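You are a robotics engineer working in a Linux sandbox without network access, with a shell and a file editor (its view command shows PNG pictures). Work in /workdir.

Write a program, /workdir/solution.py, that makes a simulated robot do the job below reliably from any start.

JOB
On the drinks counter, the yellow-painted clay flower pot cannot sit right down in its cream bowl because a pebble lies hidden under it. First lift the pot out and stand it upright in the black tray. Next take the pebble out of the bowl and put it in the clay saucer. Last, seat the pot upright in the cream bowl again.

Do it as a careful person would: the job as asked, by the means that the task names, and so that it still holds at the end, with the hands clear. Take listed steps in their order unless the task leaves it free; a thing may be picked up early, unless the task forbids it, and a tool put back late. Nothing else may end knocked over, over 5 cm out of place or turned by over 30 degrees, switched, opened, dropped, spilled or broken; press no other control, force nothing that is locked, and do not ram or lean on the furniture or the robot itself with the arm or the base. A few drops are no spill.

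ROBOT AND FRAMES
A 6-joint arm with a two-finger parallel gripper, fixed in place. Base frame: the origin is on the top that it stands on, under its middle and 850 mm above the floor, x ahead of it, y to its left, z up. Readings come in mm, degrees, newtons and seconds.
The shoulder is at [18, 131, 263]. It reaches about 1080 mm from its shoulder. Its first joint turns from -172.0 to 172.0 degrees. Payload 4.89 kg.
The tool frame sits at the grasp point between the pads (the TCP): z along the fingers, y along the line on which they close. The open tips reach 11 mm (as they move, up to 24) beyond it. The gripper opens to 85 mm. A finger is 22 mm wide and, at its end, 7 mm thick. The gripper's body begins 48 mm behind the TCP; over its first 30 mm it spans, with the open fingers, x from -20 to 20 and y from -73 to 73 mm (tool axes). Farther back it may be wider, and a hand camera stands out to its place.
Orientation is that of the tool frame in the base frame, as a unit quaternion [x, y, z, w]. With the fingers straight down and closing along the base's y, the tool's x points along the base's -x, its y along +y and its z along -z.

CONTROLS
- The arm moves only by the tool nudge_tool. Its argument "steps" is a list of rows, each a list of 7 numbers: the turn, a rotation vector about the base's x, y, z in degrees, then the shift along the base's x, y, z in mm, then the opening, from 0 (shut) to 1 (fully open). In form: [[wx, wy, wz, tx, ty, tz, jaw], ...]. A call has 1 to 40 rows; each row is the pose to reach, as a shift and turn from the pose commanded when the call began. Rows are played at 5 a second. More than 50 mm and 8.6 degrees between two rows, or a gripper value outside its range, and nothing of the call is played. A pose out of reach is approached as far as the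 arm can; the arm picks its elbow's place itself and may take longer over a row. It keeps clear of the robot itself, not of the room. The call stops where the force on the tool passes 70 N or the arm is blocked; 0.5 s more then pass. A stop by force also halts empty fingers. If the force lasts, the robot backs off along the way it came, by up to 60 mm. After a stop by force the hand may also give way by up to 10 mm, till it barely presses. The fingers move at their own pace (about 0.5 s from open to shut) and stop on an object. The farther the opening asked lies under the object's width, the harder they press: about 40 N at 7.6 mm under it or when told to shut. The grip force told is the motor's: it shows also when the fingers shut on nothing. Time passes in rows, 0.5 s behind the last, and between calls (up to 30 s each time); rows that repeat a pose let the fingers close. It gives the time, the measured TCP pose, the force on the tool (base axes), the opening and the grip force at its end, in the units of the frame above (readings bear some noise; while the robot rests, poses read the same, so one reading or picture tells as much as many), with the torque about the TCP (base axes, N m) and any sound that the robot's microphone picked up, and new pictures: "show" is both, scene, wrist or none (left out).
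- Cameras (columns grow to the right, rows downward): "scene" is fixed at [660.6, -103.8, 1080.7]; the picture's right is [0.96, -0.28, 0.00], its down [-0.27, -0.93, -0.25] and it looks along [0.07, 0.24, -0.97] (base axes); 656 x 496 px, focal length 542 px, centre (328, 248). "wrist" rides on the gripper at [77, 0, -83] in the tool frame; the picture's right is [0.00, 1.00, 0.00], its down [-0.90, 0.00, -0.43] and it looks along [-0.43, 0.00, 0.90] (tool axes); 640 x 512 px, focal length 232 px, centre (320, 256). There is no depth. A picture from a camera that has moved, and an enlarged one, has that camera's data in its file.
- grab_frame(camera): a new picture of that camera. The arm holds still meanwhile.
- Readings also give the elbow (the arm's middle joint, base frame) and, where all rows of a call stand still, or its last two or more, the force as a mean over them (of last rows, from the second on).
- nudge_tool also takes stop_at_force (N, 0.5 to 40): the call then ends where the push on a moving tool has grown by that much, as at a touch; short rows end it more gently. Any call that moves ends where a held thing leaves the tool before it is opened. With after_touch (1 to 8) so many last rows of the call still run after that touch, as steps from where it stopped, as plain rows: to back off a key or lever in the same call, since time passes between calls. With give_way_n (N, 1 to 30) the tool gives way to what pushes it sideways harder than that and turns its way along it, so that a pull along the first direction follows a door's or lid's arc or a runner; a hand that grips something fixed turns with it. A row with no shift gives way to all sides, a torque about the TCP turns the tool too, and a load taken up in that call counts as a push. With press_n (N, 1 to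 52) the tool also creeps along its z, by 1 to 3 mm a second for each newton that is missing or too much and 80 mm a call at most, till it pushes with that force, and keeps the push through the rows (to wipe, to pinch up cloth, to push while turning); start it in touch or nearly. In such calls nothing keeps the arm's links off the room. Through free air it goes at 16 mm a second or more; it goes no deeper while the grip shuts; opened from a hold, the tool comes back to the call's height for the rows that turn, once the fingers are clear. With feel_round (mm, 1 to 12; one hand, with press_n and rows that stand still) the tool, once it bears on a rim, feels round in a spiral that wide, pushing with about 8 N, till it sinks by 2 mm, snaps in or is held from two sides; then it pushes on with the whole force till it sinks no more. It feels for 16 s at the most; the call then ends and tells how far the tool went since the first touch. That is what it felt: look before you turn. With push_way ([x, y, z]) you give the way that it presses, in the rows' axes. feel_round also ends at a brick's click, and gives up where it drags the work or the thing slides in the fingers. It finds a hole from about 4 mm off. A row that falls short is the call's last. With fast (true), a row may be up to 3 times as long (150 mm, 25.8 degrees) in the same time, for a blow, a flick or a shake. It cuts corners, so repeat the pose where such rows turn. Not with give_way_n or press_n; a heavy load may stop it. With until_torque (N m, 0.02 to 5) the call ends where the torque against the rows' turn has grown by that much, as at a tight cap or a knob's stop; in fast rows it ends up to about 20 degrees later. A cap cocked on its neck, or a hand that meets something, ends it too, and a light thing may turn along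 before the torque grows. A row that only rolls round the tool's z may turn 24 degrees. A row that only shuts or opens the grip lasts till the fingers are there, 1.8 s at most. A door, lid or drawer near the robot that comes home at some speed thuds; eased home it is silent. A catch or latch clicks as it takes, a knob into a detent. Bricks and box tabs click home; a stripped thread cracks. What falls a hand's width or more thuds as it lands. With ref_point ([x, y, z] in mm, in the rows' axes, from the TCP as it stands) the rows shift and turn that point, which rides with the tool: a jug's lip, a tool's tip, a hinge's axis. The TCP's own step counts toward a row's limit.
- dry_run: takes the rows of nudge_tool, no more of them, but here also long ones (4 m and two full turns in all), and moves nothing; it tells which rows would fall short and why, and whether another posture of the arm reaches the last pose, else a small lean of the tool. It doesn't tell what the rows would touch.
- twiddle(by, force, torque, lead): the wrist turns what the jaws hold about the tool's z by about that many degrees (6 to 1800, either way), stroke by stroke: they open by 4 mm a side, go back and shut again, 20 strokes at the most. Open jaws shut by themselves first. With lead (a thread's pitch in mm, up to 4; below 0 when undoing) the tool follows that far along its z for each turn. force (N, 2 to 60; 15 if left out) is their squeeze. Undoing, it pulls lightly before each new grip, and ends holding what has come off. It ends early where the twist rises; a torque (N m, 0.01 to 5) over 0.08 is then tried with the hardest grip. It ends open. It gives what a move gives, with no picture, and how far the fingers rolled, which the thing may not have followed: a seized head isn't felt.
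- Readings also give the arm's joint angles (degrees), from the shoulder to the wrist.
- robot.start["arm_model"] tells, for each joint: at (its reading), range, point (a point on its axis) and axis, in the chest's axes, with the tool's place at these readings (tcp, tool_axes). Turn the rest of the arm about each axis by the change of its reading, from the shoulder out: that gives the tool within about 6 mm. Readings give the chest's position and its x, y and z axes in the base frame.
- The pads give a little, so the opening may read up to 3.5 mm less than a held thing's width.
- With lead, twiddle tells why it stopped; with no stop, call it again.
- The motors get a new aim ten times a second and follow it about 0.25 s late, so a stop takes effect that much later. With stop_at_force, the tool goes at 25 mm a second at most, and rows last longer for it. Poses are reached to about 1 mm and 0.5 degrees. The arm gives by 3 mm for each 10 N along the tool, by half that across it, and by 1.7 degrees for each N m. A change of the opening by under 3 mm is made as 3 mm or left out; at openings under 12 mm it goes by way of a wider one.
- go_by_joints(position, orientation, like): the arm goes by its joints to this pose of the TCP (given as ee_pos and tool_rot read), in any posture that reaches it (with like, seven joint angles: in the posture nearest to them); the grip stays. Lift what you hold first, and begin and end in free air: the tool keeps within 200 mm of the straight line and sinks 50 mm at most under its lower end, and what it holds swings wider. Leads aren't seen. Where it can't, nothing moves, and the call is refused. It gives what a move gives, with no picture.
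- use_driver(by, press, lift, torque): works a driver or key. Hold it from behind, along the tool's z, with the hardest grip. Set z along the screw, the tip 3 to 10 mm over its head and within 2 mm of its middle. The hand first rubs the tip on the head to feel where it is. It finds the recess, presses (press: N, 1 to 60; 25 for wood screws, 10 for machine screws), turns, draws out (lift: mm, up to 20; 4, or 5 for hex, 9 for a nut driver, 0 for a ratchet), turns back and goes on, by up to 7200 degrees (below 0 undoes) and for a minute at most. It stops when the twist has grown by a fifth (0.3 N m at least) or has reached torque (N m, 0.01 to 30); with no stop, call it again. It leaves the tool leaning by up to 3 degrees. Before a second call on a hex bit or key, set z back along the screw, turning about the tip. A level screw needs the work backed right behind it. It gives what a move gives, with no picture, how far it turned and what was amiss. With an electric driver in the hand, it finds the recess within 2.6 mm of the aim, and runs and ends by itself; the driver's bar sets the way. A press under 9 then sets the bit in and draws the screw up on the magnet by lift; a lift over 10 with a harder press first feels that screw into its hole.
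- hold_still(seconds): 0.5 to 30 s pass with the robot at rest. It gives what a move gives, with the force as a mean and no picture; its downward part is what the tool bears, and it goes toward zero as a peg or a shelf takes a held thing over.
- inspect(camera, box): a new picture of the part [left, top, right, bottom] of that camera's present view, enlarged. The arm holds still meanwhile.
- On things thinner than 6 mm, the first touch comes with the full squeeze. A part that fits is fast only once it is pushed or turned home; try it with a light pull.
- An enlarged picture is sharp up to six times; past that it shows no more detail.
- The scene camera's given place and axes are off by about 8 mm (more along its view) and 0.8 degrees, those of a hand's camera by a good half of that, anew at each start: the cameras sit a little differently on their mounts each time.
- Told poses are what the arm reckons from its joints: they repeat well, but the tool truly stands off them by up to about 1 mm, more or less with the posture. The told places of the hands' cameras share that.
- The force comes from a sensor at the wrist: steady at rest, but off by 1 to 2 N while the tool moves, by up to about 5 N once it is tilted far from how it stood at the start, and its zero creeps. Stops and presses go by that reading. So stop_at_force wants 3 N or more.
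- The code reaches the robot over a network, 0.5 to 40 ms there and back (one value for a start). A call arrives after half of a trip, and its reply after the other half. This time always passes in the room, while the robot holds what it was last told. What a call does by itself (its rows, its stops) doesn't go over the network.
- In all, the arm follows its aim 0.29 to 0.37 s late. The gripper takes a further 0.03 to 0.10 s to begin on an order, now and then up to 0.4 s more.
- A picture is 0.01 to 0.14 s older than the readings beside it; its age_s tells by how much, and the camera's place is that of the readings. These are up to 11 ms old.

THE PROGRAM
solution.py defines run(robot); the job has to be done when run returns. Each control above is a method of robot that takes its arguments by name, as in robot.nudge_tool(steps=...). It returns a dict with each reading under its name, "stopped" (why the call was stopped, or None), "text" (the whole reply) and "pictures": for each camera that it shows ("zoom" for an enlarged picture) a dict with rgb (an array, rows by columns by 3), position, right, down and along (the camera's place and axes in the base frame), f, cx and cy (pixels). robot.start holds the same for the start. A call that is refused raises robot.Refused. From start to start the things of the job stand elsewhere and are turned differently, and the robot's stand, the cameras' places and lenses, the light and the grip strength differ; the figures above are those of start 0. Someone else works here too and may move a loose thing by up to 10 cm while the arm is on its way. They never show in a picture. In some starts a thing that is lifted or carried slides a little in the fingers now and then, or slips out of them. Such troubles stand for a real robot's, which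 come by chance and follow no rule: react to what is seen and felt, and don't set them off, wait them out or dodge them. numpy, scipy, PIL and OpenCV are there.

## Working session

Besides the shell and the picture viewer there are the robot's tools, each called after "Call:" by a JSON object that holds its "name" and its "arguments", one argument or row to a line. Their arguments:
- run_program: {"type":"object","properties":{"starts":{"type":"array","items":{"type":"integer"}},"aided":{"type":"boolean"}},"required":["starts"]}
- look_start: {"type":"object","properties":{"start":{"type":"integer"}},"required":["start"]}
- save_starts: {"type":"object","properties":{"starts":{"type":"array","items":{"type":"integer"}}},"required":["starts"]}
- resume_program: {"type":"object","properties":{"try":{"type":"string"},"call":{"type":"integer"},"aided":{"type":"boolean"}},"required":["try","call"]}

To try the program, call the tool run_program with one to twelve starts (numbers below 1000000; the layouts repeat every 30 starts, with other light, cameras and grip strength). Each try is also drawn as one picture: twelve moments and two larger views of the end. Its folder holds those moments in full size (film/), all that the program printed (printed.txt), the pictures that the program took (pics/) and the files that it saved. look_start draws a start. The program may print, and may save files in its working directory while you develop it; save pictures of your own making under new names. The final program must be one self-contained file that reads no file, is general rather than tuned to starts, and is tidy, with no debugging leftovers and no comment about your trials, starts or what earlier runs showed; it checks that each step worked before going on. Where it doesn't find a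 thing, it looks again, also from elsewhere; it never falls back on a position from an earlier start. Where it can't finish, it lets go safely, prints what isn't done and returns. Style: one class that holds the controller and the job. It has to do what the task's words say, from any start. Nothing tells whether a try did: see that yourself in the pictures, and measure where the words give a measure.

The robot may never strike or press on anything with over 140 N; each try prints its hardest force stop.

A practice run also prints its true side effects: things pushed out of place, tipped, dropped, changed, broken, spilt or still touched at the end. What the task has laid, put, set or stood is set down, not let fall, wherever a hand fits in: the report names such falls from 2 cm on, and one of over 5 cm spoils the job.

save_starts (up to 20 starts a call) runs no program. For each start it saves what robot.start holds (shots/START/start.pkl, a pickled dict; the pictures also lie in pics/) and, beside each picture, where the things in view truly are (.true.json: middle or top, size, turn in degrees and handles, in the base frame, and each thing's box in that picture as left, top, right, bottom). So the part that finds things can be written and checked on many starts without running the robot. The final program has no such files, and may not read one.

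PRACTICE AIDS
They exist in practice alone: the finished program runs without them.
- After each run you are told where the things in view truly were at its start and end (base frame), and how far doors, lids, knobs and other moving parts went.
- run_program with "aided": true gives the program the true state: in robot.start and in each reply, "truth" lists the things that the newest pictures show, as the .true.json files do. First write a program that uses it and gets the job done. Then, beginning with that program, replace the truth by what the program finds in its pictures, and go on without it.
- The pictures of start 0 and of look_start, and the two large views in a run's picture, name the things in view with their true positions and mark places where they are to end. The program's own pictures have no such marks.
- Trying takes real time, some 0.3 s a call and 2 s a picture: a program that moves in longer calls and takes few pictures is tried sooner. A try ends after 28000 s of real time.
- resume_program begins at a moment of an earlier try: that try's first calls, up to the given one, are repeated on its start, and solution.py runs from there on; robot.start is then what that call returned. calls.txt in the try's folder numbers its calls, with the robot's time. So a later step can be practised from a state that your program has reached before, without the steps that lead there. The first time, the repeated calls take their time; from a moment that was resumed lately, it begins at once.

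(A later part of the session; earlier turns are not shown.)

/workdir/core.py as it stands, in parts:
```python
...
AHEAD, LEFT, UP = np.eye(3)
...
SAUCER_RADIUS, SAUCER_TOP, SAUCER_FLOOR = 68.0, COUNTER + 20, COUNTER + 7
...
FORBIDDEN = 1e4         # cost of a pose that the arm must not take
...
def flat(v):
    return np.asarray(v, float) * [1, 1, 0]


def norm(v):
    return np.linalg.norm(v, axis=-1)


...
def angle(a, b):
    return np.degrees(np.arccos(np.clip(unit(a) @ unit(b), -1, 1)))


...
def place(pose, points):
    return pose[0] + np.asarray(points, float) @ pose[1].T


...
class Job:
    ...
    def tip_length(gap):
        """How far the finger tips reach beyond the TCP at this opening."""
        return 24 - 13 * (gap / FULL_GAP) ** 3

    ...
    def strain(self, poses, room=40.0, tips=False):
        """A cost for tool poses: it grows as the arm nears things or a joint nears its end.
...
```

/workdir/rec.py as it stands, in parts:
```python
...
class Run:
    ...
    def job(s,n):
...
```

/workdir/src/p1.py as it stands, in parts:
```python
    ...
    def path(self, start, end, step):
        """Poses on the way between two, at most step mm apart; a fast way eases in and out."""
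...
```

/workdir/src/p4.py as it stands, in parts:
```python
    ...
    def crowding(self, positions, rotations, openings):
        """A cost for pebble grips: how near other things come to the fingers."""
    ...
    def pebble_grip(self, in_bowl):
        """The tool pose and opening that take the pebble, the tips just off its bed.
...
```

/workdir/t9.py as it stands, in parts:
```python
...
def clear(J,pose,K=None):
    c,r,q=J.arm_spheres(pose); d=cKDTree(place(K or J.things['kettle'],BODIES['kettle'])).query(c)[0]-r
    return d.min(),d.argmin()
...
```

```bash
cd /workdir && cat src/p4.py
```

```text
    # ---------------------------------------------------------------- looking for things

    def find(self, name):
        """Look for a thing all over the counter, from other places if it is not in sight."""
        if self.measure(name, self.look("scene"), anywhere=True):
            return
        anchor = next((self.things[k][0] for k in (name, "bowl", "pot", "saucer", "tray")
                       if k in self.things), self.shoulder + [600, 0, 0])
        out = unit(flat(anchor - self.shoulder))
        points = [flat(anchor)] + [flat(self.shoulder) + ahead * out + aside * np.cross(UP, out)
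                                   for ahead, aside in ((450, 200), (800, 0), (400, 0))]
        for point in points:
            self.travel(self.viewpoint(point + UP * COUNTER, 400))
            if any(self.measure(name, self.look(camera), anywhere=True)
                   for camera in ("wrist", "scene")):
                return
        raise RuntimeError(f"the {name} is not to be seen")

    def examine(self, name, distance, yaw=0.0, lean=0.0):
        """Bring the wrist camera over a thing and measure it there; gives the view."""
        if name not in self.things:
            self.find(name)
        for _ in range(4):
            expected = self.things[name][0]
            self.travel(self.viewpoint(expected, distance, yaw, lean))
            view = self.look()
            if not self.measure(name, view):
                self.find(name)
            elif norm(self.things[name][0] - expected) < 45:
                return view
        raise RuntimeError(f"the {name} cannot be measured")

    def offset_in(self, name, point, views):
        """How far a point is from the middle of a vessel, which is measured anew if it is near."""
        if (norm(flat(point - self.things[name][0])) < 160
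                and not any(self.measure(name, view, least_seen=0.2) for view in views)):
            self.examine(name, 260, 0, 20)
        return place(invert(self.things[name]), point)[:2]

    def fit_pot(self, views, calibrate=None):
        """The pot's place and lean from several views, which all have to agree."""
        centre = self.things["pot"][0]
        leans = [0 * UP, *ring(20, 0, 4)]
        guesses = [self.things["pot"]] + [(centre, turn(lean)) for lean in leans]
        pose, seen, agreed = self.fit_best("pot", views, guesses, reaches=(20, 12, 6, 4, 3),
                                           calibrate=calibrate)
        if seen < 0.4 or agreed < 0.8:
            raise RuntimeError("the views of the pot do not agree")
        self.things["pot"] = pose

    def survey(self):
        """Find the things, and from several views of them the cameras' mounting errors."""
        scene = self.look("scene")
        for name in ("pot", "saucer", "tray"):
            self.measure(name, scene, anywhere=True)
        views = [self.examine("pot", 260, yaw, lean)
                 for yaw, lean in ((-80, 0), (80, -20), (0, 10))]
        self.fit_pot(views, calibrate="wrist")
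        sightings = [("pot", view) for view in views]
        for name in ("saucer", "tray"):
            views.append(self.examine(name, 330, 80, -15))
            sightings += [(name, self.view_of(name, view)) for view in views
                          if self.measure(name, view, least_seen=0.6)]
        poses, errors, _, agreed = self.fit(
            sightings, {name: self.things[name] for name, _ in sightings}, (20, 12, 6, 4, 3),
            calibrate="wrist")
        if agreed[:3].min() < 0.8:
            raise RuntimeError("the views of the things do not agree")
        self.things.update(poses)
        self.camera_errors = errors
        sightings = [(name, self.view_of(name, scene)) for name in poses]
        self.camera_errors = self.fit(sightings, poses, (40, 25, 12, 6, 4), 0, "scene")[1]
        self.calibrated = True
        self.measure_kettle(views + [scene])

    # ---------------------------------------------------------------- the pot

    def pot_foot(self):
        return place(self.things["pot"], -UP * POT_HEIGHT)

    def pot_rests_in(self, name):
        """Look whether the pot stands upright, right down in the tray or the bowl."""
        views = [self.examine("pot", 220, yaw, lean) for yaw, lean in ((-60, 0), (0, 10))]
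        self.fit_pot(views)
        if angle(self.things["pot"][1][:, 2], UP) > 7:
            return False
        foot = self.pot_foot()
        offset = self.offset_in(name, foot, views)
        if name == "tray":
            return np.all(np.abs(offset) + POT_FOOT < TRAY_HALF) and foot[2] < TRAY_FLOOR + 8
        return norm(offset) < 8 and foot[2] < BOWL_FLOOR + 7

    def rim_grips(self):
        """Tool poses that pinch the pot's rim, all round it and with the camera either side."""
        centre, axis = self.things["pot"][0], self.things["pot"][1][:, 2]
        outward = np.tile(ring(1, 0, 36) @ swing(UP, axis).T, (2, 1))
        z = -unit(axis + np.tan(np.radians(WALL_FLARE)) * outward)
        y = unit(np.cross(np.cross(z, outward), z)) * np.repeat([[1], [-1]], 36, axis=0)
        return (centre + WALL_RADIUS * outward + GRIP_DEPTH * z,
                np.stack([np.cross(y, z), y, z], axis=-1))

    def pick_pot(self):
        """Pinch the pot's rim, if possible on its left, which keeps the forearm over the pot."""
        positions, rotations = self.rim_grips()
        before = self.things["pot"]
        left = np.cross(UP, unit(flat(before[0] - self.shoulder)))
        preference = (0.05 * norm(turn_between(self.hand_turns(before[0], 0, 0), rotations))
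                      - 0.03 * (positions - before[0]) @ left)
        righting = swing(before[1][:, 2], UP)
        foot = flat(self.pot_foot()) + UP * CARRY_HEIGHT
        lifted = foot + (positions - self.pot_foot()) @ righting.T, righting @ rotations
        k = self.best_pose(positions, rotations, preference + np.minimum(self.strain(lifted), 100))
        self.set_gap(OPEN_GAP["pot"])
        self.travel((positions[k] - 45 * rotations[k][:, 2], rotations[k]))
        pose, seen, agreed = self.fit_best("pot", [self.look()], [before], slack=0.25)
        if seen < 0.4 or agreed < 0.75 or norm(pose[0] - before[0]) > 8:
            raise RuntimeError("the pot is not where it was")
        self.things["pot"] = pose
        positions, rotations = self.rim_grips()
        if self.move((positions[k], rotations[k]), 5, touch=6):
            raise RuntimeError("the fingers met the pot's rim")
        self.grasp("pot", 3, 16)
        self.move(shifted(self.pose, UP * 20), 8)
        self.measure_held_pot(self.look())

    def hand_for_pot(self, spot, height, turn_cost=3.0):
        """The tool pose that holds the pot upright over a spot, with its foot at a height.

        The pot is turned about its axis where that eases the arm by more than turn_cost a degree.
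        """
        rotation = self.things["pot"][1]
        rotation = swing(rotation[:, 2], UP) @ rotation
        rim = flat(spot) + UP * (height + POT_HEIGHT)
        yaws = np.arange(-90, 91, 15)
        poses = [compose((rim, turn(UP * yaw) @ rotation), invert(self.in_hand)) for yaw in yaws]
        positions, rotations = (np.array(part) for part in zip(*poses))
        return poses[self.best_pose(positions, rotations, turn_cost * np.abs(yaws))]

    def put_pot(self, name):
        """Carry the held pot to the tray or the bowl and stand it in the middle."""
        floor = TRAY_FLOOR if name == "tray" else BOWL_FLOOR
        self.move(self.hand_for_pot(self.pot_foot(), CARRY_HEIGHT), 14)
        for _ in range(4):
            spot = self.things[name][0]
            self.travel(self.hand_for_pot(spot, CARRY_HEIGHT, turn_cost=0.1))
            view = self.look()
            self.measure_held_pot(view)
            if not self.measure(name, view, least_seen=0.2):
                self.examine(name, 210)
            if norm(self.things[name][0] - spot) < 10:
                break
        self.travel(self.hand_for_pot(self.things[name][0], CARRY_HEIGHT))
        if self.move(self.hand_for_pot(self.things[name][0], floor + 14), 5, touch=5):
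            raise RuntimeError(f"the pot met the {name}'s wall")
        view = self.look()
        self.measure_held_pot(view)
        spot = self.things[name][0]
        if self.measure(name, view, least_seen=0.2) and norm(self.things[name][0] - spot) > 12:
            raise RuntimeError(f"the {name} is not where it was")
        self.move(self.hand_for_pot(self.things[name][0], floor + 12), 4)
        self.set_down(self.hand_for_pot(self.things[name][0], floor), 7)
        self.release()

    # ---------------------------------------------------------------- the pebble

    def pebble_in_saucer(self):
        """Look whether the pebble lies in the saucer."""
        if "bowl" not in self.things:
            self.examine("bowl", 200, 90, -10)
            depth = BOWL_TOP - HEIGHTS["pebble"]
            self.things["pebble"] = shifted(self.things["bowl"], -UP * depth)
        view = self.examine("pebble", 190, 90, -10)
        self.measure("bowl", view)
        return norm(self.offset_in("saucer", self.things["pebble"][0], [view])) < 45

    def crowding(self, positions, rotations, openings):
        """A cost for pebble grips: how near other things come to the fingers."""
        across, x, back = np.array(list(itertools.product(
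            (-1, -0.8, 0.8, 1), (-6, 6), range(5, 66, 8)))).T
        half, tip = openings[:, None] / 2, self.tip_length(openings)[:, None]
        points = np.stack(np.broadcast_arrays(x, across * (half + 4 + 0.2 * back), tip - back), -1)
        points = positions[:, None] + points @ rotations.transpose(0, 2, 1)
        clear = self.bodies("pebble").query(points, distance_upper_bound=30)[0] - 0.12 * back
        return 0.4 * np.maximum(13 - clear.min(axis=1), 0) ** 3

    def pebble_grip(self, in_bowl):
        """The tool pose and opening that take the pebble, the tips just off its bed.

        The fingers close across its width where there is room for that. Grips like those
        that have just failed are avoided.
        """
        centre, axes = self.things["pebble"]
        yaw, lean, tip = np.array(list(itertools.product(
            range(0, 360, 12), range(-45, 46, 5), range(-20, 21, 5)))).T
        rotations = axes @ Rotation.from_euler(
            "ZYX", np.c_[yaw, 180 - lean, tip], degrees=True).as_matrix()
        width = 2 * norm(rotations[:, :, 1] @ axes * PEBBLE_HALF)
        drop = np.abs(rotations[:, 2])
        depth = np.maximum((10 - 11 * drop[:, 0] - 24 * drop[:, 1]) / drop[:, 2], 4)
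        positions = centre - rotations[:, :, 2] * (self.tip_length(width + 4) - depth)[:, None]
        roll = np.degrees(self.to_arm((positions, rotations))[:, 5])
        askew = np.abs((yaw + 90) % 180 - 90)
        preference = (0.02 * (lean + 5) ** 2 + 0.06 * tip ** 2 + 0.05 * np.abs(roll + 130)
                      + sum(30 * ramp(norm(turn_between(failed, rotations)), 20, 0)
                            for failed in self.failed_grips))
        if in_bowl:
            preference += 15 * (askew / 12) ** 3
        else:
            positions[:, 2] -= BOWL_FLOOR - COUNTER
            preference += np.minimum(askew, 40) + self.crowding(positions, rotations, width + 14)
        k = self.best_pose(positions, rotations, preference, room=15 if in_bowl else 30)
        return (positions[k], rotations[k]), width[k] + 14

    def pick_pebble(self):
        """Take the pebble from the bowl, or from wherever it has fallen."""
        before = self.things["pebble"][0]
        in_bowl = norm(flat(self.things["bowl"][0] - before)) < 45
        grip, opening = self.pebble_grip(in_bowl)
        self.set_gap(opening)
        self.travel(shifted(grip, 65 * (UP if in_bowl else -grip[1][:, 2])))
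        if not self.measure("pebble", self.look()) or norm(self.things["pebble"][0] - before) > 10:
            self.failed_grips.append(grip[1])
            raise RuntimeError("the pebble is not where it was")
        grip, opening = self.pebble_grip(in_bowl)
        self.failed_grips.append(grip[1])
        way = UP if in_bowl else -grip[1][:, 2]
        if abs(opening - self.gap) > 3:
            self.set_gap(opening)
        self.travel(shifted(grip, 62 * way))
        self.move(shifted(grip, 14 * way), 5, touch=6)
        if in_bowl:     # the last of the way follows the bowl's sloping wall
            closing = unit(flat(grip[1][:, 1]))
            across = (self.things["bowl"][0] - self.things["pebble"][0]) @ closing
            grip = shifted(grip, closing * (across - np.clip(across, -3, 3)))
        self.lower(grip if in_bowl else shifted(grip, -3 * UP), 6)
        if self.pose[0][2] > grip[0][2] + 7:
            raise RuntimeError("the fingers did not get down beside the pebble")
        # A pebble that lies on its back rolls between the pads; that will do as a last resort.
        self.grasp("pebble", 21 if len(self.failed_grips) > 2 else 37 if in_bowl else 30, 68)
        self.failed_grips.clear()
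        lifted = shifted(self.pose, 70 * way)
        self.move(self.raised(lifted, lifted[0][2]), 12)

    def hand_for_pebble(self):
        """The tool pose that lays the pebble in the saucer.

        The saucer may be at the limit of reach, so the hand leans outward with its camera
        on top, and may put the pebble a little short of the middle.
        """
        centre = flat(self.things["saucer"][0])
        yaw, lean, roll, short = np.array(list(itertools.product(
            range(100, 200, 5), range(-56, -19, 3), (-12, 0, 12), range(0, 25, 4)))).T
        rotations = self.hand_turns(centre, yaw, lean, roll)
        held = rotations @ self.in_hand[1]
        half_height = norm(held[:, 2] * PEBBLE_HALF)
        inward = unit(flat(self.shoulder - centre) + 300 * np.cross(UP, unit(centre)))
        positions = (centre + short[:, None] * inward + UP * (SAUCER_FLOOR + half_height[:, None])
                     - rotations @ self.in_hand[0])
        wrist_turn = np.degrees(self.to_arm((positions, rotations)) - self.to_arm(self.pose))[:, 5]
        preference = (0.035 * short ** 2 + 0.5 * half_height + 0.2 * np.abs(roll)
                      + 0.05 * np.abs(wrist_turn))
        k = self.best_pose(positions, rotations, preference)
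        return positions[k], rotations[k]

    def put_pebble(self):
        """Carry the held pebble to the saucer and lay it down there."""
        if self.gap < self.taken_gap - 8:
            self.failed_grips.append(self.taken_at[1])
            self.put_back()
            raise RuntimeError("the pebble swung round in the fingers")
        for _ in range(4):
            spot = self.things["saucer"][0]
            self.travel(shifted(self.hand_for_pebble(), UP * 35))
            if not self.measure("saucer", self.look()):
                self.examine("saucer", 280, 120, -25)
            if norm(self.things["saucer"][0] - spot) < 8:
                break
        target = self.hand_for_pebble()
        self.travel(shifted(target, UP * 32))
        self.move(shifted(target, UP * 14), 5, touch=6)
        self.set_down(target, 12)
        self.release()

    # ---------------------------------------------------------------- the job

    def back_off(self):
        """After a setback the hand rises, open if it is empty, to look afresh."""
        if self.holding:
            return
        self.set_gap(max(self.gap, 44))
        if self.pose[0][2] < 220:
            back = shifted(self.pose, -30 * self.pose[1][:, 2])
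            self.move(self.raised(back, back[0][2] + 40), 15)

    def put_back(self):
        """Return the held thing to where it was taken from, high enough in case it dangles."""
        height = max(self.pose[0][2], self.taken_at[0][2] + 110)
        self.move(self.raised(self.pose, height), 14)
        self.travel(self.raised(self.taken_at, height))
        self.lower(shifted(self.taken_at, -UP * 20), 35)
        self.release()

    def achieve(self, done, pick, put):
        """Pick and put until a look shows the step done."""
        for _ in range(10):
            try:
                if not self.calibrated:
                    self.survey()
                if not self.holding:
                    if done():
                        return True
                    pick()
                put()
            except RuntimeError as setback:
                print("Setback:", setback)
                with contextlib.suppress(RuntimeError):
                    self.back_off()
        return False

    def run(self):
        pebble = self.pebble_in_saucer, self.pick_pebble, self.put_pebble
        steps = [("stand the pot in the tray",
                  lambda: self.pot_rests_in("tray"), self.pick_pot, lambda: self.put_pot("tray")),
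                 ("put the pebble in the saucer", *pebble),
                 ("seat the pot in the bowl",
                  lambda: self.pot_rests_in("bowl"), self.pick_pot, lambda: self.put_pot("bowl")),
                 ("see that the pebble is still in the saucer", *pebble)]
        while steps and self.achieve(*steps[0][1:]):
            steps.pop(0)
        with contextlib.suppress(RuntimeError):
            if self.holding:
                self.put_back()
            self.travel(self.raised(self.pose, max(self.pose[0][2], 320)))
        if steps:
            print("Not done:", "; ".join(step[0] for step in steps))
        else:
            print("Done: the pebble lies in the saucer and the pot sits upright in the bowl.")


def run(robot):
    Job(robot).run()
```

```bash
cd /workdir && cat src/p3.py && cat t25.py && cat build.py
```

```text
    # ---------------------------------------------------------------- the arm's shape

    def read_arm_model(self, start):
        """Link lengths and joint ranges, from the arm's model."""
        model = start["arm_model"]
        point, axis = np.array(model["point"]), np.array(model["axis"])
        side = axis[1]
        self.shoulder = np.array(start["chest position"]) + point[0]
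        self.upper_arm = norm(np.cross(point[3] - point[1], side))
        self.forearm = norm(np.cross(point[4] - point[3], side))
        self.wrist_side = (point[5] - point[0]) @ side
        self.forearm_side = (point[4] - point[0]) @ side
        self.wrist_ahead = abs((point[6] - point[5]) @ axis[5])
        self.hand_length = (np.array(model["tcp"]) - point[5]) @ axis[6]
        self.ranges = np.array(model["range"])[[0, 1, 3, 4, 5, 6]]

    def to_arm(self, pose):
        """A tool pose (or arrays of poses) in the arm's coordinates.

        These are the first joint's angle, the reach and height of the forearm's end, and
        three angles of the wrist. A line between two reachable poses stays reachable in them.
        """
        x, z = pose[1][..., 0], pose[1][..., 2]
        wrist = pose[0] - self.hand_length * z - self.shoulder
        aside = np.clip(self.wrist_side / norm(flat(wrist)), -1, 1)
        pan = np.arctan2(wrist[..., 1], wrist[..., 0]) - np.arcsin(aside)
        ahead = np.stack([np.cos(pan), np.sin(pan), 0 * pan], axis=-1)
        side = np.cross(UP, ahead)
        link = unit(np.cross(z, side))
        knuckle = wrist - self.wrist_ahead * link
        return np.stack([pan, dot(knuckle, ahead), knuckle[..., 2],
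                         np.arctan2(link[..., 2], dot(link, ahead)),
                         np.arccos(np.clip(dot(z, side), -1, 1)),
                         np.arctan2(-dot(np.cross(link, x), z), -dot(link, x))], axis=-1)

    def from_arm(self, arm):
        """The tool pose at these arm coordinates."""
        pan, out, up, pitch, cant, roll = np.moveaxis(arm[..., None], -2, 0)
        ahead = np.cos(pan) * AHEAD + np.sin(pan) * LEFT
        side = np.cross(UP, ahead)
        link = np.cos(pitch) * ahead + np.sin(pitch) * UP
        z = np.cos(cant) * side + np.sin(cant) * np.cross(side, link)
        x = -np.cos(roll) * link - np.sin(roll) * np.cross(z, link)
        return (self.shoulder + self.wrist_side * side + out * ahead + up * UP
                + self.wrist_ahead * link + self.hand_length * z,
                np.stack([x, np.cross(z, x), z], axis=-1))

    def arm_spheres(self, pose):
        """Spheres that cover the hand and arm at a tool pose (or arrays of poses), and joints.

        Gives centres, radii and the six joint angles; an elbow angle under zero tells by
        how many mm the pose is out of reach.
        """
        position, rotation = pose
        pan, out, up, pitch, cant, roll = np.moveaxis(self.to_arm(pose)[..., None], -2, 0)
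        a, b, span = self.upper_arm, self.forearm, np.hypot(out, up)
        bend = np.arccos(np.clip((span ** 2 - a * a - b * b) / (2 * a * b), -1, 1))
        lift = np.arctan2(out, up) - np.arctan2(b * np.sin(bend), a + b * np.cos(bend))
        joints = np.degrees(np.concatenate([pan, lift, bend, lift + bend + pitch, cant, roll], -1))
        joints[..., 2:3] -= np.maximum(span - a - b, 0)

        ahead = np.cos(pan) * AHEAD + np.sin(pan) * LEFT
        side, z = np.cross(UP, ahead), rotation[..., 2]
        link = unit(np.cross(z, side))
        wrist = position - self.hand_length * z
        knuckle = wrist - self.wrist_ahead * link
        forearm_end = knuckle - (self.wrist_side - self.forearm_side) * side
        elbow = (self.shoulder + self.forearm_side * side
                 + a * (np.sin(lift) * ahead + np.cos(lift) * UP))
        spheres = [(position + rotation @ np.array(centre, float), radius) for centre, radius in (
            ((0, 42, -50), 22), ((0, -42, -50), 22), ((0, 45, -82), 26), ((0, -45, -82), 26),
            ((0, 0, -85), 32), ((80, 0, -101), 24), ((-44, 0, -103), 24))]
        for first, last, radius, count in (
                (position - 135 * z, wrist - 25 * z, 42, 5),
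                (wrist, knuckle - 15 * link, 44, 4),
                (knuckle, forearm_end - 22 * side, 44, 5),
                (forearm_end, elbow, 57, 12)):
            spheres += [(first + k * (last - first), radius) for k in np.linspace(0, 1, count)]
        return (np.stack([centre for centre, _ in spheres], axis=-2),
                np.array([radius for _, radius in spheres], float), joints)

    @staticmethod
    def tip_length(gap):
        """How far the finger tips reach beyond the TCP at this opening."""
        return 24 - 13 * (gap / FULL_GAP) ** 3

    def finger_parts(self):
        """Corners of blocks that cover the fingers and palm, in the tool frame."""
        half, tip = self.gap / 2, self.tip_length(self.gap)
        blocks = [[(12, half - 1, tip + 1), (12, half + 13, tip), (12, half - 1, tip - 40),
                   (14, half + 20, tip - 40)],
                  [(19, half - 2, tip - 38), (14, half + 32, tip - 45), (20, 5, -78),
                   (20, 73, -78)],
                  [(20, 0, -48), (20, 30, -48), (26, 0, -80), (26, 45, -80)]]
        return [[(sx * x, sy * y, z) for x, y, z in block for sx in (-1, 1)]
                for block in blocks for sy in (-1, 1)]

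    def bodies(self, but):
        """A search tree of the surface points of all known things but one."""
        points = [place(pose, BODIES[name]) for name, pose in self.things.items() if name != but]
        return cKDTree(np.vstack(points + [np.empty((0, 3))]))

    def strain(self, poses, room=40.0, tips=False):
        """A cost for tool poses: it grows as the arm nears things or a joint nears its end.

        With tips, the finger tips and what they hold have to keep clear as well.
        """
        centres, radii, joints = self.arm_spheres(poses)
        slack = np.minimum(joints - self.ranges[:, 0], self.ranges[:, 1] - joints)
        cost = 0.5 * (np.maximum([10, 6, 14, 10, 10, 8] - slack, 0) ** 2).sum(axis=-1)
        cost += FORBIDDEN * (slack.min(axis=-1) < 3)
        if "kettle" in self.things:
            kettle = cKDTree(place(self.things["kettle"], BODIES["kettle"]))
            clear = (kettle.query(centres, distance_upper_bound=80)[0] - radii).min(axis=-1)
            cost += 0.8 * np.maximum(18 - clear, 0) ** 2 + FORBIDDEN * (clear < 0)
        if tips:
            half = self.gap / 2 + 7
            points = [(0, half, 12), (0, -half, 12)]
            if self.holding:
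                points = np.vstack([points, place(self.in_hand, BODIES[self.holding][::2])])
            points = poses[0][:, None] + np.array(points, float) @ poses[1].transpose(0, 2, 1)
            centres = np.concatenate([centres, points], axis=1)
            radii = np.r_[radii, 14, 14, np.full(points.shape[1] - 2, -10)]
        clear = self.bodies(self.holding).query(centres, distance_upper_bound=room + 60)[0]
        clear = np.sort(np.minimum(clear, centres[..., 2] - COUNTER) - radii, axis=-1)[..., :3]
        return cost + (0.015 * np.maximum(room - clear, 0) ** 2
                       + 5 * np.maximum(8 - clear, 0)).sum(axis=-1)

    def best_pose(self, positions, rotations, preference, **options):
        """The index of the least strained of these tool poses."""
        cost = self.strain((positions, rotations), **options) + preference
        if cost.min() >= FORBIDDEN:
            raise RuntimeError("the arm has no room there")
        return int(np.argmin(cost))

    def hand_turns(self, point, yaw, lean, roll=0.0):
        """Tool orientations at a point; arrays of degrees give an array of them.

        At zero the fingers point down and the camera is on the robot's side. yaw turns
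        the hand about the vertical, lean tips it toward its camera (below zero: away from
        it), roll turns it about its own axis.
        """
        out = point - self.shoulder
        heading = np.degrees(np.arctan2(out[1], out[0]))
        angles = np.stack(np.broadcast_arrays(heading + yaw, 180 - lean, roll), axis=-1)
        return Rotation.from_euler("ZYZ", angles, degrees=True).as_matrix()

    def viewpoint(self, point, distance, yaw=0.0, lean=0.0):
        """A tool pose from which the wrist camera sees a point, near this yaw and lean.

        A held pot stays upright, and the line of sight passes it.
        """
        with_pot = self.holding == "pot"
        yaws, leans, extra, short = np.array(list(itertools.product(
            range(-150, 151, 15), [0] if with_pot else range(-40, 41, 10), (0, 40, 90),
            (0, 0.2 * distance, 0.4 * distance)))).T
        rotations = self.hand_turns(point, yaws, leans)
        sight = PAST_POT if with_pot else PAST_FINGERS
        seen_at = CAMERA_PLACE + (distance + extra[:, None]) * sight
        positions = (point - np.einsum("nij,nj->ni", rotations, seen_at)
                     - short[:, None] * unit(flat(point - self.shoulder)))
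        preference = (0.1 * np.abs(yaws - yaw) + 0.2 * np.abs(leans - lean)
                      + 0.1 * extra + 0.15 * short)
        k = self.best_pose(positions, rotations, preference, tips=True)
        return positions[k], rotations[k]
from rec import *
for r in ('013','015','019','020'):
  for d in sorted(glob.glob(f'runs/{r}*')):
    R=Run(os.path.basename(d))
    for n,c in R.calls.items():
        if c['who']=='pick_pebble>set_gap':
            J=R.job(n); p=J.things['pebble'][0]
            db,ds=(norm(flat(p-J.things[k][0])) for k in('bowl','saucer'))
            if db<45: continue
            (pos,Rm),op=J.pebble_grip(False)
            tips=place((pos,Rm),[(0,s*(op/2+4),J.tip_length(op)) for s in(-1,1)])
            print(d[5:],'bowl %.0f sauc %.0f'%(db,ds),'open %.0f lean %.0f tilt %.0f'%(op,angle(Rm[:,2],-UP),90-angle(Rm[:,1],UP)),'crowd %.0f strain %.0f'%(J.crowding(pos[None],Rm[None],np.array([op]))[0],J.strain((pos[None],Rm[None]),room=30)[0]),'tips r',np.round(norm(flat(tips-J.things['bowl'][0]))),'q%.0f'%J.arm_spheres((pos,Rm))[2][2]); break
import sys
s=''.join(open(f'src/p{k}.py').read() for k in ['0','1','2','3','4'])
open('core.py','w').write(s)
if len(sys.argv)>1 and sys.argv[1]=='dev': s+=f'\n\nFAULT={(sys.argv[2:] or [""])[0]!r}\n'+open('dbg.py').read()
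if len(sys.argv)>1: open('solution.py','w').write(s)
```

```bash
cd /workdir && cat src/p2.py; ls; ls runs 2>/dev/null | tail -20
```

```text
    # ---------------------------------------------------------------- pictures

    def make_view(self, camera, picture):
        """A picture with its colour classes, camera data and the part not hidden by the robot."""
        view = dict(camera=camera, position=np.array(picture["position"], float),
                    axes=np.array([picture["right"], picture["down"], picture["along"]]).T,
                    f=picture["f"], centre=np.array([picture["cx"], picture["cy"]]) - 0.5,
                    mount=self.pose[1] if camera == "wrist" else np.eye(3))
        view["open"] = np.ones(picture["rgb"].shape[:2], np.uint8)
        if camera == "wrist":
            for part in self.finger_parts():
                self.hide(view, place(self.pose, part), 3)
        else:
            for centre, radius in zip(*self.arm_spheres(self.pose)[:2]):
                self.hide(view, centre + ring(radius + 15, 0, 12))

        rgb = cv2.GaussianBlur(picture["rgb"].astype(np.float32), (0, 0), 1.0)
        r, g, b = np.log(rgb + 6).transpose(2, 0, 1)
        red, warm = r + b - 2 * g, r - b
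        usable = (view["open"] > 0) & (rgb.max(axis=2) < 245)
        plain = usable & (np.abs(red - np.median(red[usable & (red < 0.2)])) < 0.09)
        brown = rgb[..., 0] - rgb[..., 2]
        wood = plain & (brown >= np.percentile(brown[plain], 88))
        clipped_pink = ramp(rgb[..., 0], 238, 252) * ramp(rgb[..., 0] - rgb[..., 1], 8, 25)
        red = red - np.median(red[wood]) + 0.12 * clipped_pink
        warm, light = warm - np.median(warm[wood]), g - np.median(g[wood])

        clay = ramp(red, 0.07, 0.14) * ramp(red, 0.75, 0.55) * ramp(warm, -0.35, -0.2)
        cold = ramp(warm, -0.36, -0.46)
        # From afar pot and saucer differ only in that the pot's inside is a deeper red.
        deep = ramp(red - 0.25 * light, 0.2, 0.3)
        hollow, shallow = (clay * deep, clay * (1 - deep)) if camera == "scene" else (clay, clay)
        view.update(
            clay=clay, hollow=hollow, shallow=shallow,
            cold=cold, black=cold * ramp(light, 0.3, 0.1),
            stone=ramp(warm, -0.22, -0.32) * ramp(light, -0.35, -0.2) * ramp(light, 0.5, 0.35),
            turquoise=cv2.dilate(ramp(warm, -0.7, -0.85) * ramp(red, -0.05, -0.15)
                                 * ramp(light, -0.3, -0.1), np.ones((9, 9))),
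            stone_edge=np.dstack([-2.0 * (light + warm) - ramp(warm, -0.25, 0.0),
                                  -4.0 * np.maximum(warm, -0.6)]),
            cream=ramp(warm, -0.15, -0.28) * ramp(light, -0.05, 0.2) * ramp(red, 0.12, 0.06),
            clay_edge=np.clip(red, 0, 0.22) / 0.22 * ramp(warm, -0.5, -0.3),
            saucer_edge=2 * np.clip(red, 0, 0.2) + np.clip(light, -0.3, 0.7),
            cold_edge=ramp(warm, -0.15, -0.6),
            cream_edge=np.clip(light - warm, 0, 1.3) / 1.1)
        return view

    def camera_pose(self, view, errors=None):
        """Where the camera truly is, given the errors of its mounting."""
        error = (errors or self.camera_errors)[view["camera"]]
        return (view["position"] + view["mount"] @ error[:3],
                turn(view["mount"] @ error[3:]) @ view["axes"])

    def project(self, view, points, errors=None):
        position, axes = self.camera_pose(view, errors)
        local = (points - position.astype(points.dtype)) @ axes.astype(points.dtype)
        scale = view["f"] / np.maximum(local[..., 2:], 1)
        return local[..., :2] * scale + view["centre"].astype(points.dtype)

    def hide(self, view, points, margin=0):
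        """Mark what lies behind the hull of these points as not seen."""
        pixels = np.clip(self.project(view, points), -9000, 9000)
        hull = cv2.convexHull(np.round(pixels).astype(np.int32))
        cv2.fillConvexPoly(view["open"], hull, 0)
        if margin:
            cv2.polylines(view["open"], [hull], True, 0, 2 * margin)

    def view_of(self, name, view):
        """The view with the pot and the pebble counted as hiding the thing where they cover it."""
        view = dict(view, open=view["open"].copy())
        for other in {"pot", "pebble"} & set(self.things) - {name}:
            if name != "pot":
                self.hide(view, place(self.things[other], 1.04 * BODIES[other]), 2)
        return view

    @staticmethod
    def sample(view, channel, pixels):
        """A channel's values at an array (rows x columns x 2) of pixels; 0 off the picture."""
        pixels = np.clip(pixels, -9000, 9000).astype(np.float32)
        image = view[channel].astype(np.float32, copy=False)
        return np.vstack([cv2.remap(image, pixels[k:k + 30000], None, cv2.INTER_LINEAR)
                          for k in range(0, len(pixels), 30000)])

    # ---------------------------------------------------------------- finding and measuring

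    def search(self, name, views, centres, rotations):
        """Try a thing at all these poses and give the best few, with their evidence.

        What is seen and has the right colour counts for a pose, the wrong colour against it.
        """
        centres = np.asarray(centres, np.float32)
        scores = np.zeros((len(rotations), len(centres)))
        for view, (k, rotation), patch in itertools.product(views, enumerate(rotations),
                                                            PATCHES[name]):
            points = centres[:, None] + (patch.points @ rotation.T).astype(np.float32)
            pixels = self.project(view, points)
            counted = self.sample(view, "open", pixels)
            if patch.facing:
                normals = unit(flat(patch.points)) @ rotation.T
                cosine = unit(view["position"] - centres) @ normals.T
                counted *= (cosine > patch.facing[0]) & (cosine < patch.facing[1])
            wrong = np.abs(self.sample(view, patch.colour, pixels) - patch.wanted)
            scores[k] += patch.weight * (counted * (1 - patch.strictness * wrong)).mean(axis=1)
        best, which = scores.max(axis=0), scores.argmax(axis=0)
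        found = []
        while len(found) < 3 and best.max() > 0.08:
            k = best.argmax()
            found.append((float(best[k]), (centres[k].astype(float), rotations[which[k]])))
            best[norm(centres - centres[k]) < 40] = 0
        return found

    def find_edges(self, name, view, pose, reach, errors):
        """Look across the predicted silhouette, up to reach mm either way, for the true one.

        Gives the outline's points, their image normals, the edge pixels and how many
        points were in sight.
        """
        channel, curves = OUTLINES[name][0], np.array(OUTLINES[name][1])
        pixels = self.project(view, place(pose, curves), errors)
        tangent = np.roll(pixels[0], -1, 0) - np.roll(pixels[0], 1, 0)
        normal = unit(tangent[:, ::-1] * [1, -1])
        normal *= np.sign(np.sum(normal * (pixels[0] - pixels[0].mean(axis=0))))
        index = np.arange(len(normal))
        outermost = np.argmax(dot(pixels, normal), axis=0)
        points, pixels = curves[outermost, index], pixels[outermost, index]

        distance = norm(pose[0] - view["position"])
        width = max(reach * view["f"] / distance, 2.5)
        offsets = np.arange(-width - 2, width + 2.01, 0.5)
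        lines = pixels[:, None] + offsets[:, None] * normal[:, None]
        profile = np.atleast_3d(self.sample(view, channel, lines))
        clear = self.sample(view, "open", lines) > 0.99
        drop = (profile[:, :-8] - profile[:, 8:]).max(axis=2) * (clear[:, :-8] & clear[:, 8:])
        offsets = offsets[4:-4]
        peak = np.argmax(drop * (1 - 0.3 * (offsets / width) ** 2), axis=1)
        height = drop[index, peak]
        weight = np.maximum(drop - 0.6 * height[:, None], 0)
        weight *= np.abs(offsets - offsets[peak, None]) <= 2.5
        shift = weight @ offsets / np.maximum(weight.sum(axis=1), 1e-6)
        middle = len(offsets) // 2 + 4
        in_sight = clear[:, middle - 5:middle + 6].all(axis=1)
        good = in_sight & (height > 0.25)
        edges = pixels + shift[:, None] * normal
        return points[good], normal[good], edges[good], int(in_sight.sum())

    def fit(self, sightings, guesses, reaches=(14, 8, 4, 3), slack=1.0, calibrate=None):
        """Fit the poses of things to their silhouettes; a sighting is a name and a view.

        slack scales how far the poses may stray from the guesses. With calibrate, that
        camera's mounting errors are fitted as well. Gives the poses, the cameras' errors,
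        and for each sighting the share of the outline in sight and the share of that
        which agrees.
        """
        spread = np.r_[slack * np.concatenate([FREEDOM[name] for name in guesses]),
                       MOUNTING.get(calibrate, np.zeros(6)), 0.5]       # last: edge blur in px
        free = spread > 0

        def unpack(x):
            values = np.zeros(len(spread))
            values[free] = x * spread[free]
            poses = {name: (pose[0] + change[:3], pose[1] @ turn(change[3:]))
                     for (name, pose), change in zip(guesses.items(), values[:-7].reshape(-1, 6))}
            errors = {**self.camera_errors, **({calibrate: values[-7:-1]} if calibrate else {})}
            return poses, errors, values[-1]

        def misses(x):
            poses, errors, blur = unpack(x)
            return [dot(self.project(view, place(poses[name], points), errors) - edges, out) + blur
                    for (name, view), (points, out, edges, _) in zip(sightings, matches)]

        def residuals(x):
            miss = np.concatenate(misses(x))
            return np.r_[np.sign(miss) * softness * np.sqrt(np.log1p((miss / softness) ** 2)), x]

        x = np.zeros(free.sum())
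        if calibrate:
            x[-7:-1] = self.camera_errors[calibrate] / MOUNTING[calibrate]
        for reach in reaches:
            poses, errors, _ = unpack(x)
            matches = [self.find_edges(name, view, poses[name], reach, errors)
                       for name, view in sightings]
            softness = max(1.0, reach / 4)
            x = least_squares(residuals, x, max_nfev=15).x
        poses, errors, _ = unpack(x)
        seen, agreed = [], []
        for (name, view), miss, (*_, in_sight) in zip(sightings, misses(x), matches):
            tolerance = max(1.3, 2.5 * view["f"] / norm(poses[name][0] - view["position"]))
            seen.append(in_sight / len(OUTLINES[name][1][0]))
            agreed.append(np.sum(np.abs(miss) < tolerance) / max(in_sight, 1))
        return poses, errors, np.array(seen), np.array(agreed)

    def fit_best(self, name, views, guesses, **options):
        """Fit one thing from several guesses: the best pose, its share in sight and agreeing."""
        best = None, 0.0, -1.0
        for guess in guesses:
            poses, _, seen, agreed = self.fit([(name, view) for view in views], {name: guess},
                                              **options)
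            if agreed.min() > best[2] + 0.02:
                best = poses[name], seen.min(), agreed.min()
            if best[2] > 0.95:
                break
        return best

    def look(self, camera="wrist"):
        reply = self.note(self.robot.grab_frame(camera=camera))
        return self.make_view(camera, reply["pictures"][camera])

    def measure(self, name, view, anywhere=False, least_seen=0.35):
        """Find a thing in a view, near its last place or anywhere, and keep its pose."""
        view = self.view_of(name, view)
        if anywhere or name not in self.things:
            centres = grid(flat(self.shoulder) + [600, -150, 0], 750, 8)
            distance = norm(flat(centres - self.shoulder))
            centres = centres[(distance > 170) & (distance < 1200) & (centres[:, 0] > 100)]
        else:
            centres = grid(flat(self.things[name][0]), 140, 4 if name == "pebble" else 7)
        if name == "pot":
            leaning = [turn(lean) for lean in ring(20, 0, 6)] if view["camera"] == "wrist" else []
            centres = np.vstack([centres + UP * (COUNTER + z) for z in (110, 130)])
            rotations = [np.eye(3)] + leaning
        else:
            centres = centres + UP * HEIGHTS[name]
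            turns = {"tray": range(0, 180, 10), "pebble": range(0, 180, 20)}.get(name, [0])
            rotations = [turn(UP * a) for a in turns]
        twists, reaches = [0], (14, 8, 4, 3)
        if name == "pebble":        # small, uneven and of a common colour
            twists, reaches, least_seen = range(0, 180, 30), (7, 4, 3), 0.75
        for evidence, (centre, rotation) in self.search(name, [view], centres, rotations):
            pose, seen, agreed = self.fit_best(
                name, [view], [(centre, rotation @ turn(UP * a)) for a in twists],
                reaches=reaches, slack=1.0 if self.calibrated else 3.0)
            matches = (evidence + agreed > 1.55 and agreed > 0.65 if name == "pebble"
                       else evidence > 0.45 * seen and agreed > 0.75)
            if matches and seen > least_seen:
                self.things[name] = pose
                return True
        return name in self.things and self.confirm(name, view, least_seen)

    def confirm(self, name, view, least_seen):
        """Whether a thing's outline, even if its colours are hidden, is still at its last place."""
        pose, seen, agreed = self.fit_best(name, [view], [self.things[name]], reaches=(8, 4, 3))
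        if seen < least_seen or agreed < (0.75 if name == "pebble" else 0.9):
            return False
        self.things[name] = pose
        return True

    def measure_kettle(self, views):
        """The kettle stands beside the arm's way, so its place is needed too."""
        centres = grid(flat(self.shoulder) + [600, -300, COUNTER], 600, 14)
        for pose in self.things.values():
            centres = centres[norm(flat(centres - pose[0])) > 140]
        found = self.search("kettle", views, centres, [np.eye(3)])
        if found:
            found = self.search("kettle", views, grid(found[0][1][0], 20, 2), [np.eye(3)])
            self.things["kettle"] = found[0][1]

    def measure_held_pot(self, view):
        """How the pot now sits in the fingers; it may have slid or swung in them."""
        guesses = [compose(self.pose, compose((np.zeros(3), turn([0, swung, 0])), self.in_hand))
                   for swung in (0, 12, -12, 25, -25)]
        pose, seen, agreed = self.fit_best("pot", [view], guesses, slack=0.6)
        if seen < 0.35 or agreed < 0.8:
            raise RuntimeError("the pot is not seen in the fingers")
        self.things["pot"], self.in_hand = pose, compose(invert(self.pose), pose)
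ba.py
bowlmove.py
build.py
col.py
core.py
dbg.py
hand.py
lg.sh
mont.py
moved.py
my
ov.py
pics
rec.py
runs
shots
solution.py
src
start0
summ.py
t1.py
t10.py
t11.py
t12.py
t13.py
t14.py
t15.py
t16.py
t17.py
t18.py
t19.py
t2.py
t20.py
t21.py
t22.py
t23.py
t24.py
t25.py
t3.py
t4.py
t5.py
t6.py
t7.py
t8.py
t9.py
vw.py
018_start92
019_start42
019_start50
019_start56
019_start59
019_start69
019_start74
020_start43
020_start56
020_start60
020_start65
020_start69
020_start74
021_start41
021_start49
021_start51
021_start60
022_start41
022_start47
022_start49
```

```bash
cd /workdir && python3 - <<'E'
s=open('src/p4.py').read()
old='''        """A cost for pebble grips: how near other things come to the fingers."""
'''
new='''        """A cost for pebble grips: how near other things come to the fingers.

        With only one finger in the saucer, they would take its rim as well.
        """
'''
assert old in s; s=s.replace(old,new)
old='''        return 0.4 * np.maximum(13 - clear.min(axis=1), 0) ** 3
'''
new='''        in_saucer = norm(flat(points[:, back == 5] - self.things["saucer"][0])) < SAUCER_RADIUS - 8
        astride = in_saucer.any(axis=1) & ~in_saucer.all(axis=1)
        return 0.4 * np.maximum(13 - clear.min(axis=1), 0) ** 3 + FORBIDDEN * astride
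'''
assert old in s; s=s.replace(old,new)
open('src/p4.py','w').write(s)
E
python3 build.py dev B
cat > t26.py <<'E'
from rec import *
for r in ('013','015','019','020','021','022'):
  for d in sorted(glob.glob(f'runs/{r}*')):
    R=Run(os.path.basename(d))
    for n,c in R.calls.items():
        if c['who']=='pick_pebble>set_gap':
            J=R.job(n); p=J.things['pebble'][0]
            db,ds=(norm(flat(p-J.things[k][0])) for k in('bowl','saucer'))
            if db<45: continue
            try: (pos,Rm),op=J.pebble_grip(False)
            except RuntimeError as e: print(d,e); continue
            tips=place((pos,Rm),[(0,s*(op/2+4),J.tip_length(op)) for s in(-1,1)])
            print(d[5:],n,'bowl %.0f sauc %.0f'%(db,ds),'open %.0f lean %.0f tilt %.0f'%(op,angle(Rm[:,2],-UP),90-angle(Rm[:,1],UP)),'crowd %.0f strain %.0f'%(J.crowding(pos[None],Rm[None],np.array([op]))[0],J.strain((pos[None],Rm[None]),room=30)[0]),'tips rb',np.round(norm(flat(tips-J.things['bowl'][0]))),'rs',np.round(norm(flat(tips-J.things['saucer'][0]))))
            if '022_start47' not in d: break
E
python3 t26.py
```

```text
013_start58 89 bowl 111 sauc 210 open 55 lean 14 tilt 10 crowd 0 strain 3 tips rb [135.  90.] rs [223. 203.]
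013_start59 74 bowl 86 sauc 266 open 55 lean 30 tilt -4 crowd 3 strain 5 tips rb [ 71. 107.] rs [297. 236.]
013_start65 75 bowl 180 sauc 211 open 55 lean 10 tilt 0 crowd 0 strain 1 tips rb [184. 182.] rs [208. 217.]
013_start69 90 bowl 118 sauc 99 open 75 lean 15 tilt -15 crowd 22 strain 18 tips rb [143. 104.] rs [124.  86.]
015_start60 62 bowl 147 sauc 126 open 54 lean 16 tilt -15 crowd 0 strain 3 tips rb [172. 124.] rs [106. 148.]
015_start62 61 bowl 164 sauc 90 open 75 lean 15 tilt 0 crowd 0 strain 0 tips rb [180. 160.] rs [108.  88.]
015_start67 60 bowl 106 sauc 268 open 55 lean 36 tilt 8 crowd 0 strain 5 tips rb [135.  78.] rs [238. 300.]
015_start69 62 bowl 150 sauc 95 open 57 lean 21 tilt -14 crowd 0 strain 126 tips rb [182. 119.] rs [ 95. 107.]
015_start74 60 bowl 180 sauc 185 open 56 lean 28 tilt 19 crowd 0 strain 4 tips rb [187. 179.] rs [155. 216.]
019_start42 60 bowl 109 sauc 111 open 75 lean 5 tilt 0 crowd 0 strain 5 tips rb [121. 113.] rs [112. 123.]
019_start50 60 bowl 124 sauc 205 open 55 lean 5 tilt 0 crowd 0 strain 1 tips rb [134. 123.] rs [178. 233.]
019_start56 68 bowl 127 sauc 92 open 75 lean 21 tilt 5 crowd 0 strain 13 tips rb [129. 139.] rs [ 97. 103.]
019_start59 74 bowl 112 sauc 204 open 55 lean 5 tilt 5 crowd 0 strain 3 tips rb [125. 107.] rs [182. 229.]
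019_start69 61 bowl 110 sauc 83 open 75 lean 7 tilt 5 crowd 0 strain 7 tips rb [129. 105.] rs [91. 95.]
019_start74 63 bowl 174 sauc 137 open 54 lean 16 tilt -15 crowd 0 strain 7 tips rb [200. 151.] rs [144. 137.]
020_start43 60 bowl 190 sauc 103 open 56 lean 16 tilt -5 crowd 0 strain 0 tips rb [219. 163.] rs [ 92. 122.]
020_start56 63 bowl 134 sauc 81 open 76 lean 27 tilt 9 crowd 0 strain 19 tips rb [132. 148.] rs [95. 86.]
020_start60 62 bowl 85 sauc 120 open 71 lean 15 tilt 15 crowd 19 strain 50 tips rb [88. 97.] rs [132. 121.]
020_start65 61 bowl 123 sauc 274 open 55 lean 11 tilt 10 crowd 0 strain 7 tips rb [153.  92.] rs [248. 301.]
020_start69 75 bowl 165 sauc 89 open 73 lean 28 tilt -19 crowd 4 strain 122 tips rb [203. 128.] rs [ 89. 104.]
020_start74 60 bowl 169 sauc 131 open 54 lean 15 tilt -15 crowd 0 strain 0 tips rb [191. 151.] rs [141. 128.]
021_start41 62 bowl 174 sauc 122 open 54 lean 15 tilt -15 crowd 0 strain 9 tips rb [204. 144.] rs [120. 130.]
021_start49 62 bowl 146 sauc 85 open 75 lean 11 tilt -5 crowd 0 strain 0 tips rb [170. 132.] rs [95. 94.]
021_start51 60 bowl 168 sauc 139 open 55 lean 5 tilt -5 crowd 0 strain 0 tips rb [190. 150.] rs [166. 116.]
021_start60 62 bowl 159 sauc 158 open 56 lean 14 tilt -10 crowd 0 strain 5 tips rb [185. 136.] rs [144. 176.]
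022_start41 60 bowl 120 sauc 118 open 55 lean 21 tilt 14 crowd 5 strain 7 tips rb [141. 103.] rs [121. 122.]
022_start47 59 bowl 157 sauc 82 open 75 lean 5 tilt 0 crowd 0 strain 0 tips rb [192. 128.] rs [88. 95.]
022_start47 66 bowl 158 sauc 83 open 72 lean 5 tilt 0 crowd 0 strain 0 tips rb [190. 131.] rs [92. 92.]
022_start49 75 bowl 138 sauc 94 open 55 lean 10 tilt 0 crowd 0 strain 0 tips rb [139. 145.] rs [ 89. 107.]
```

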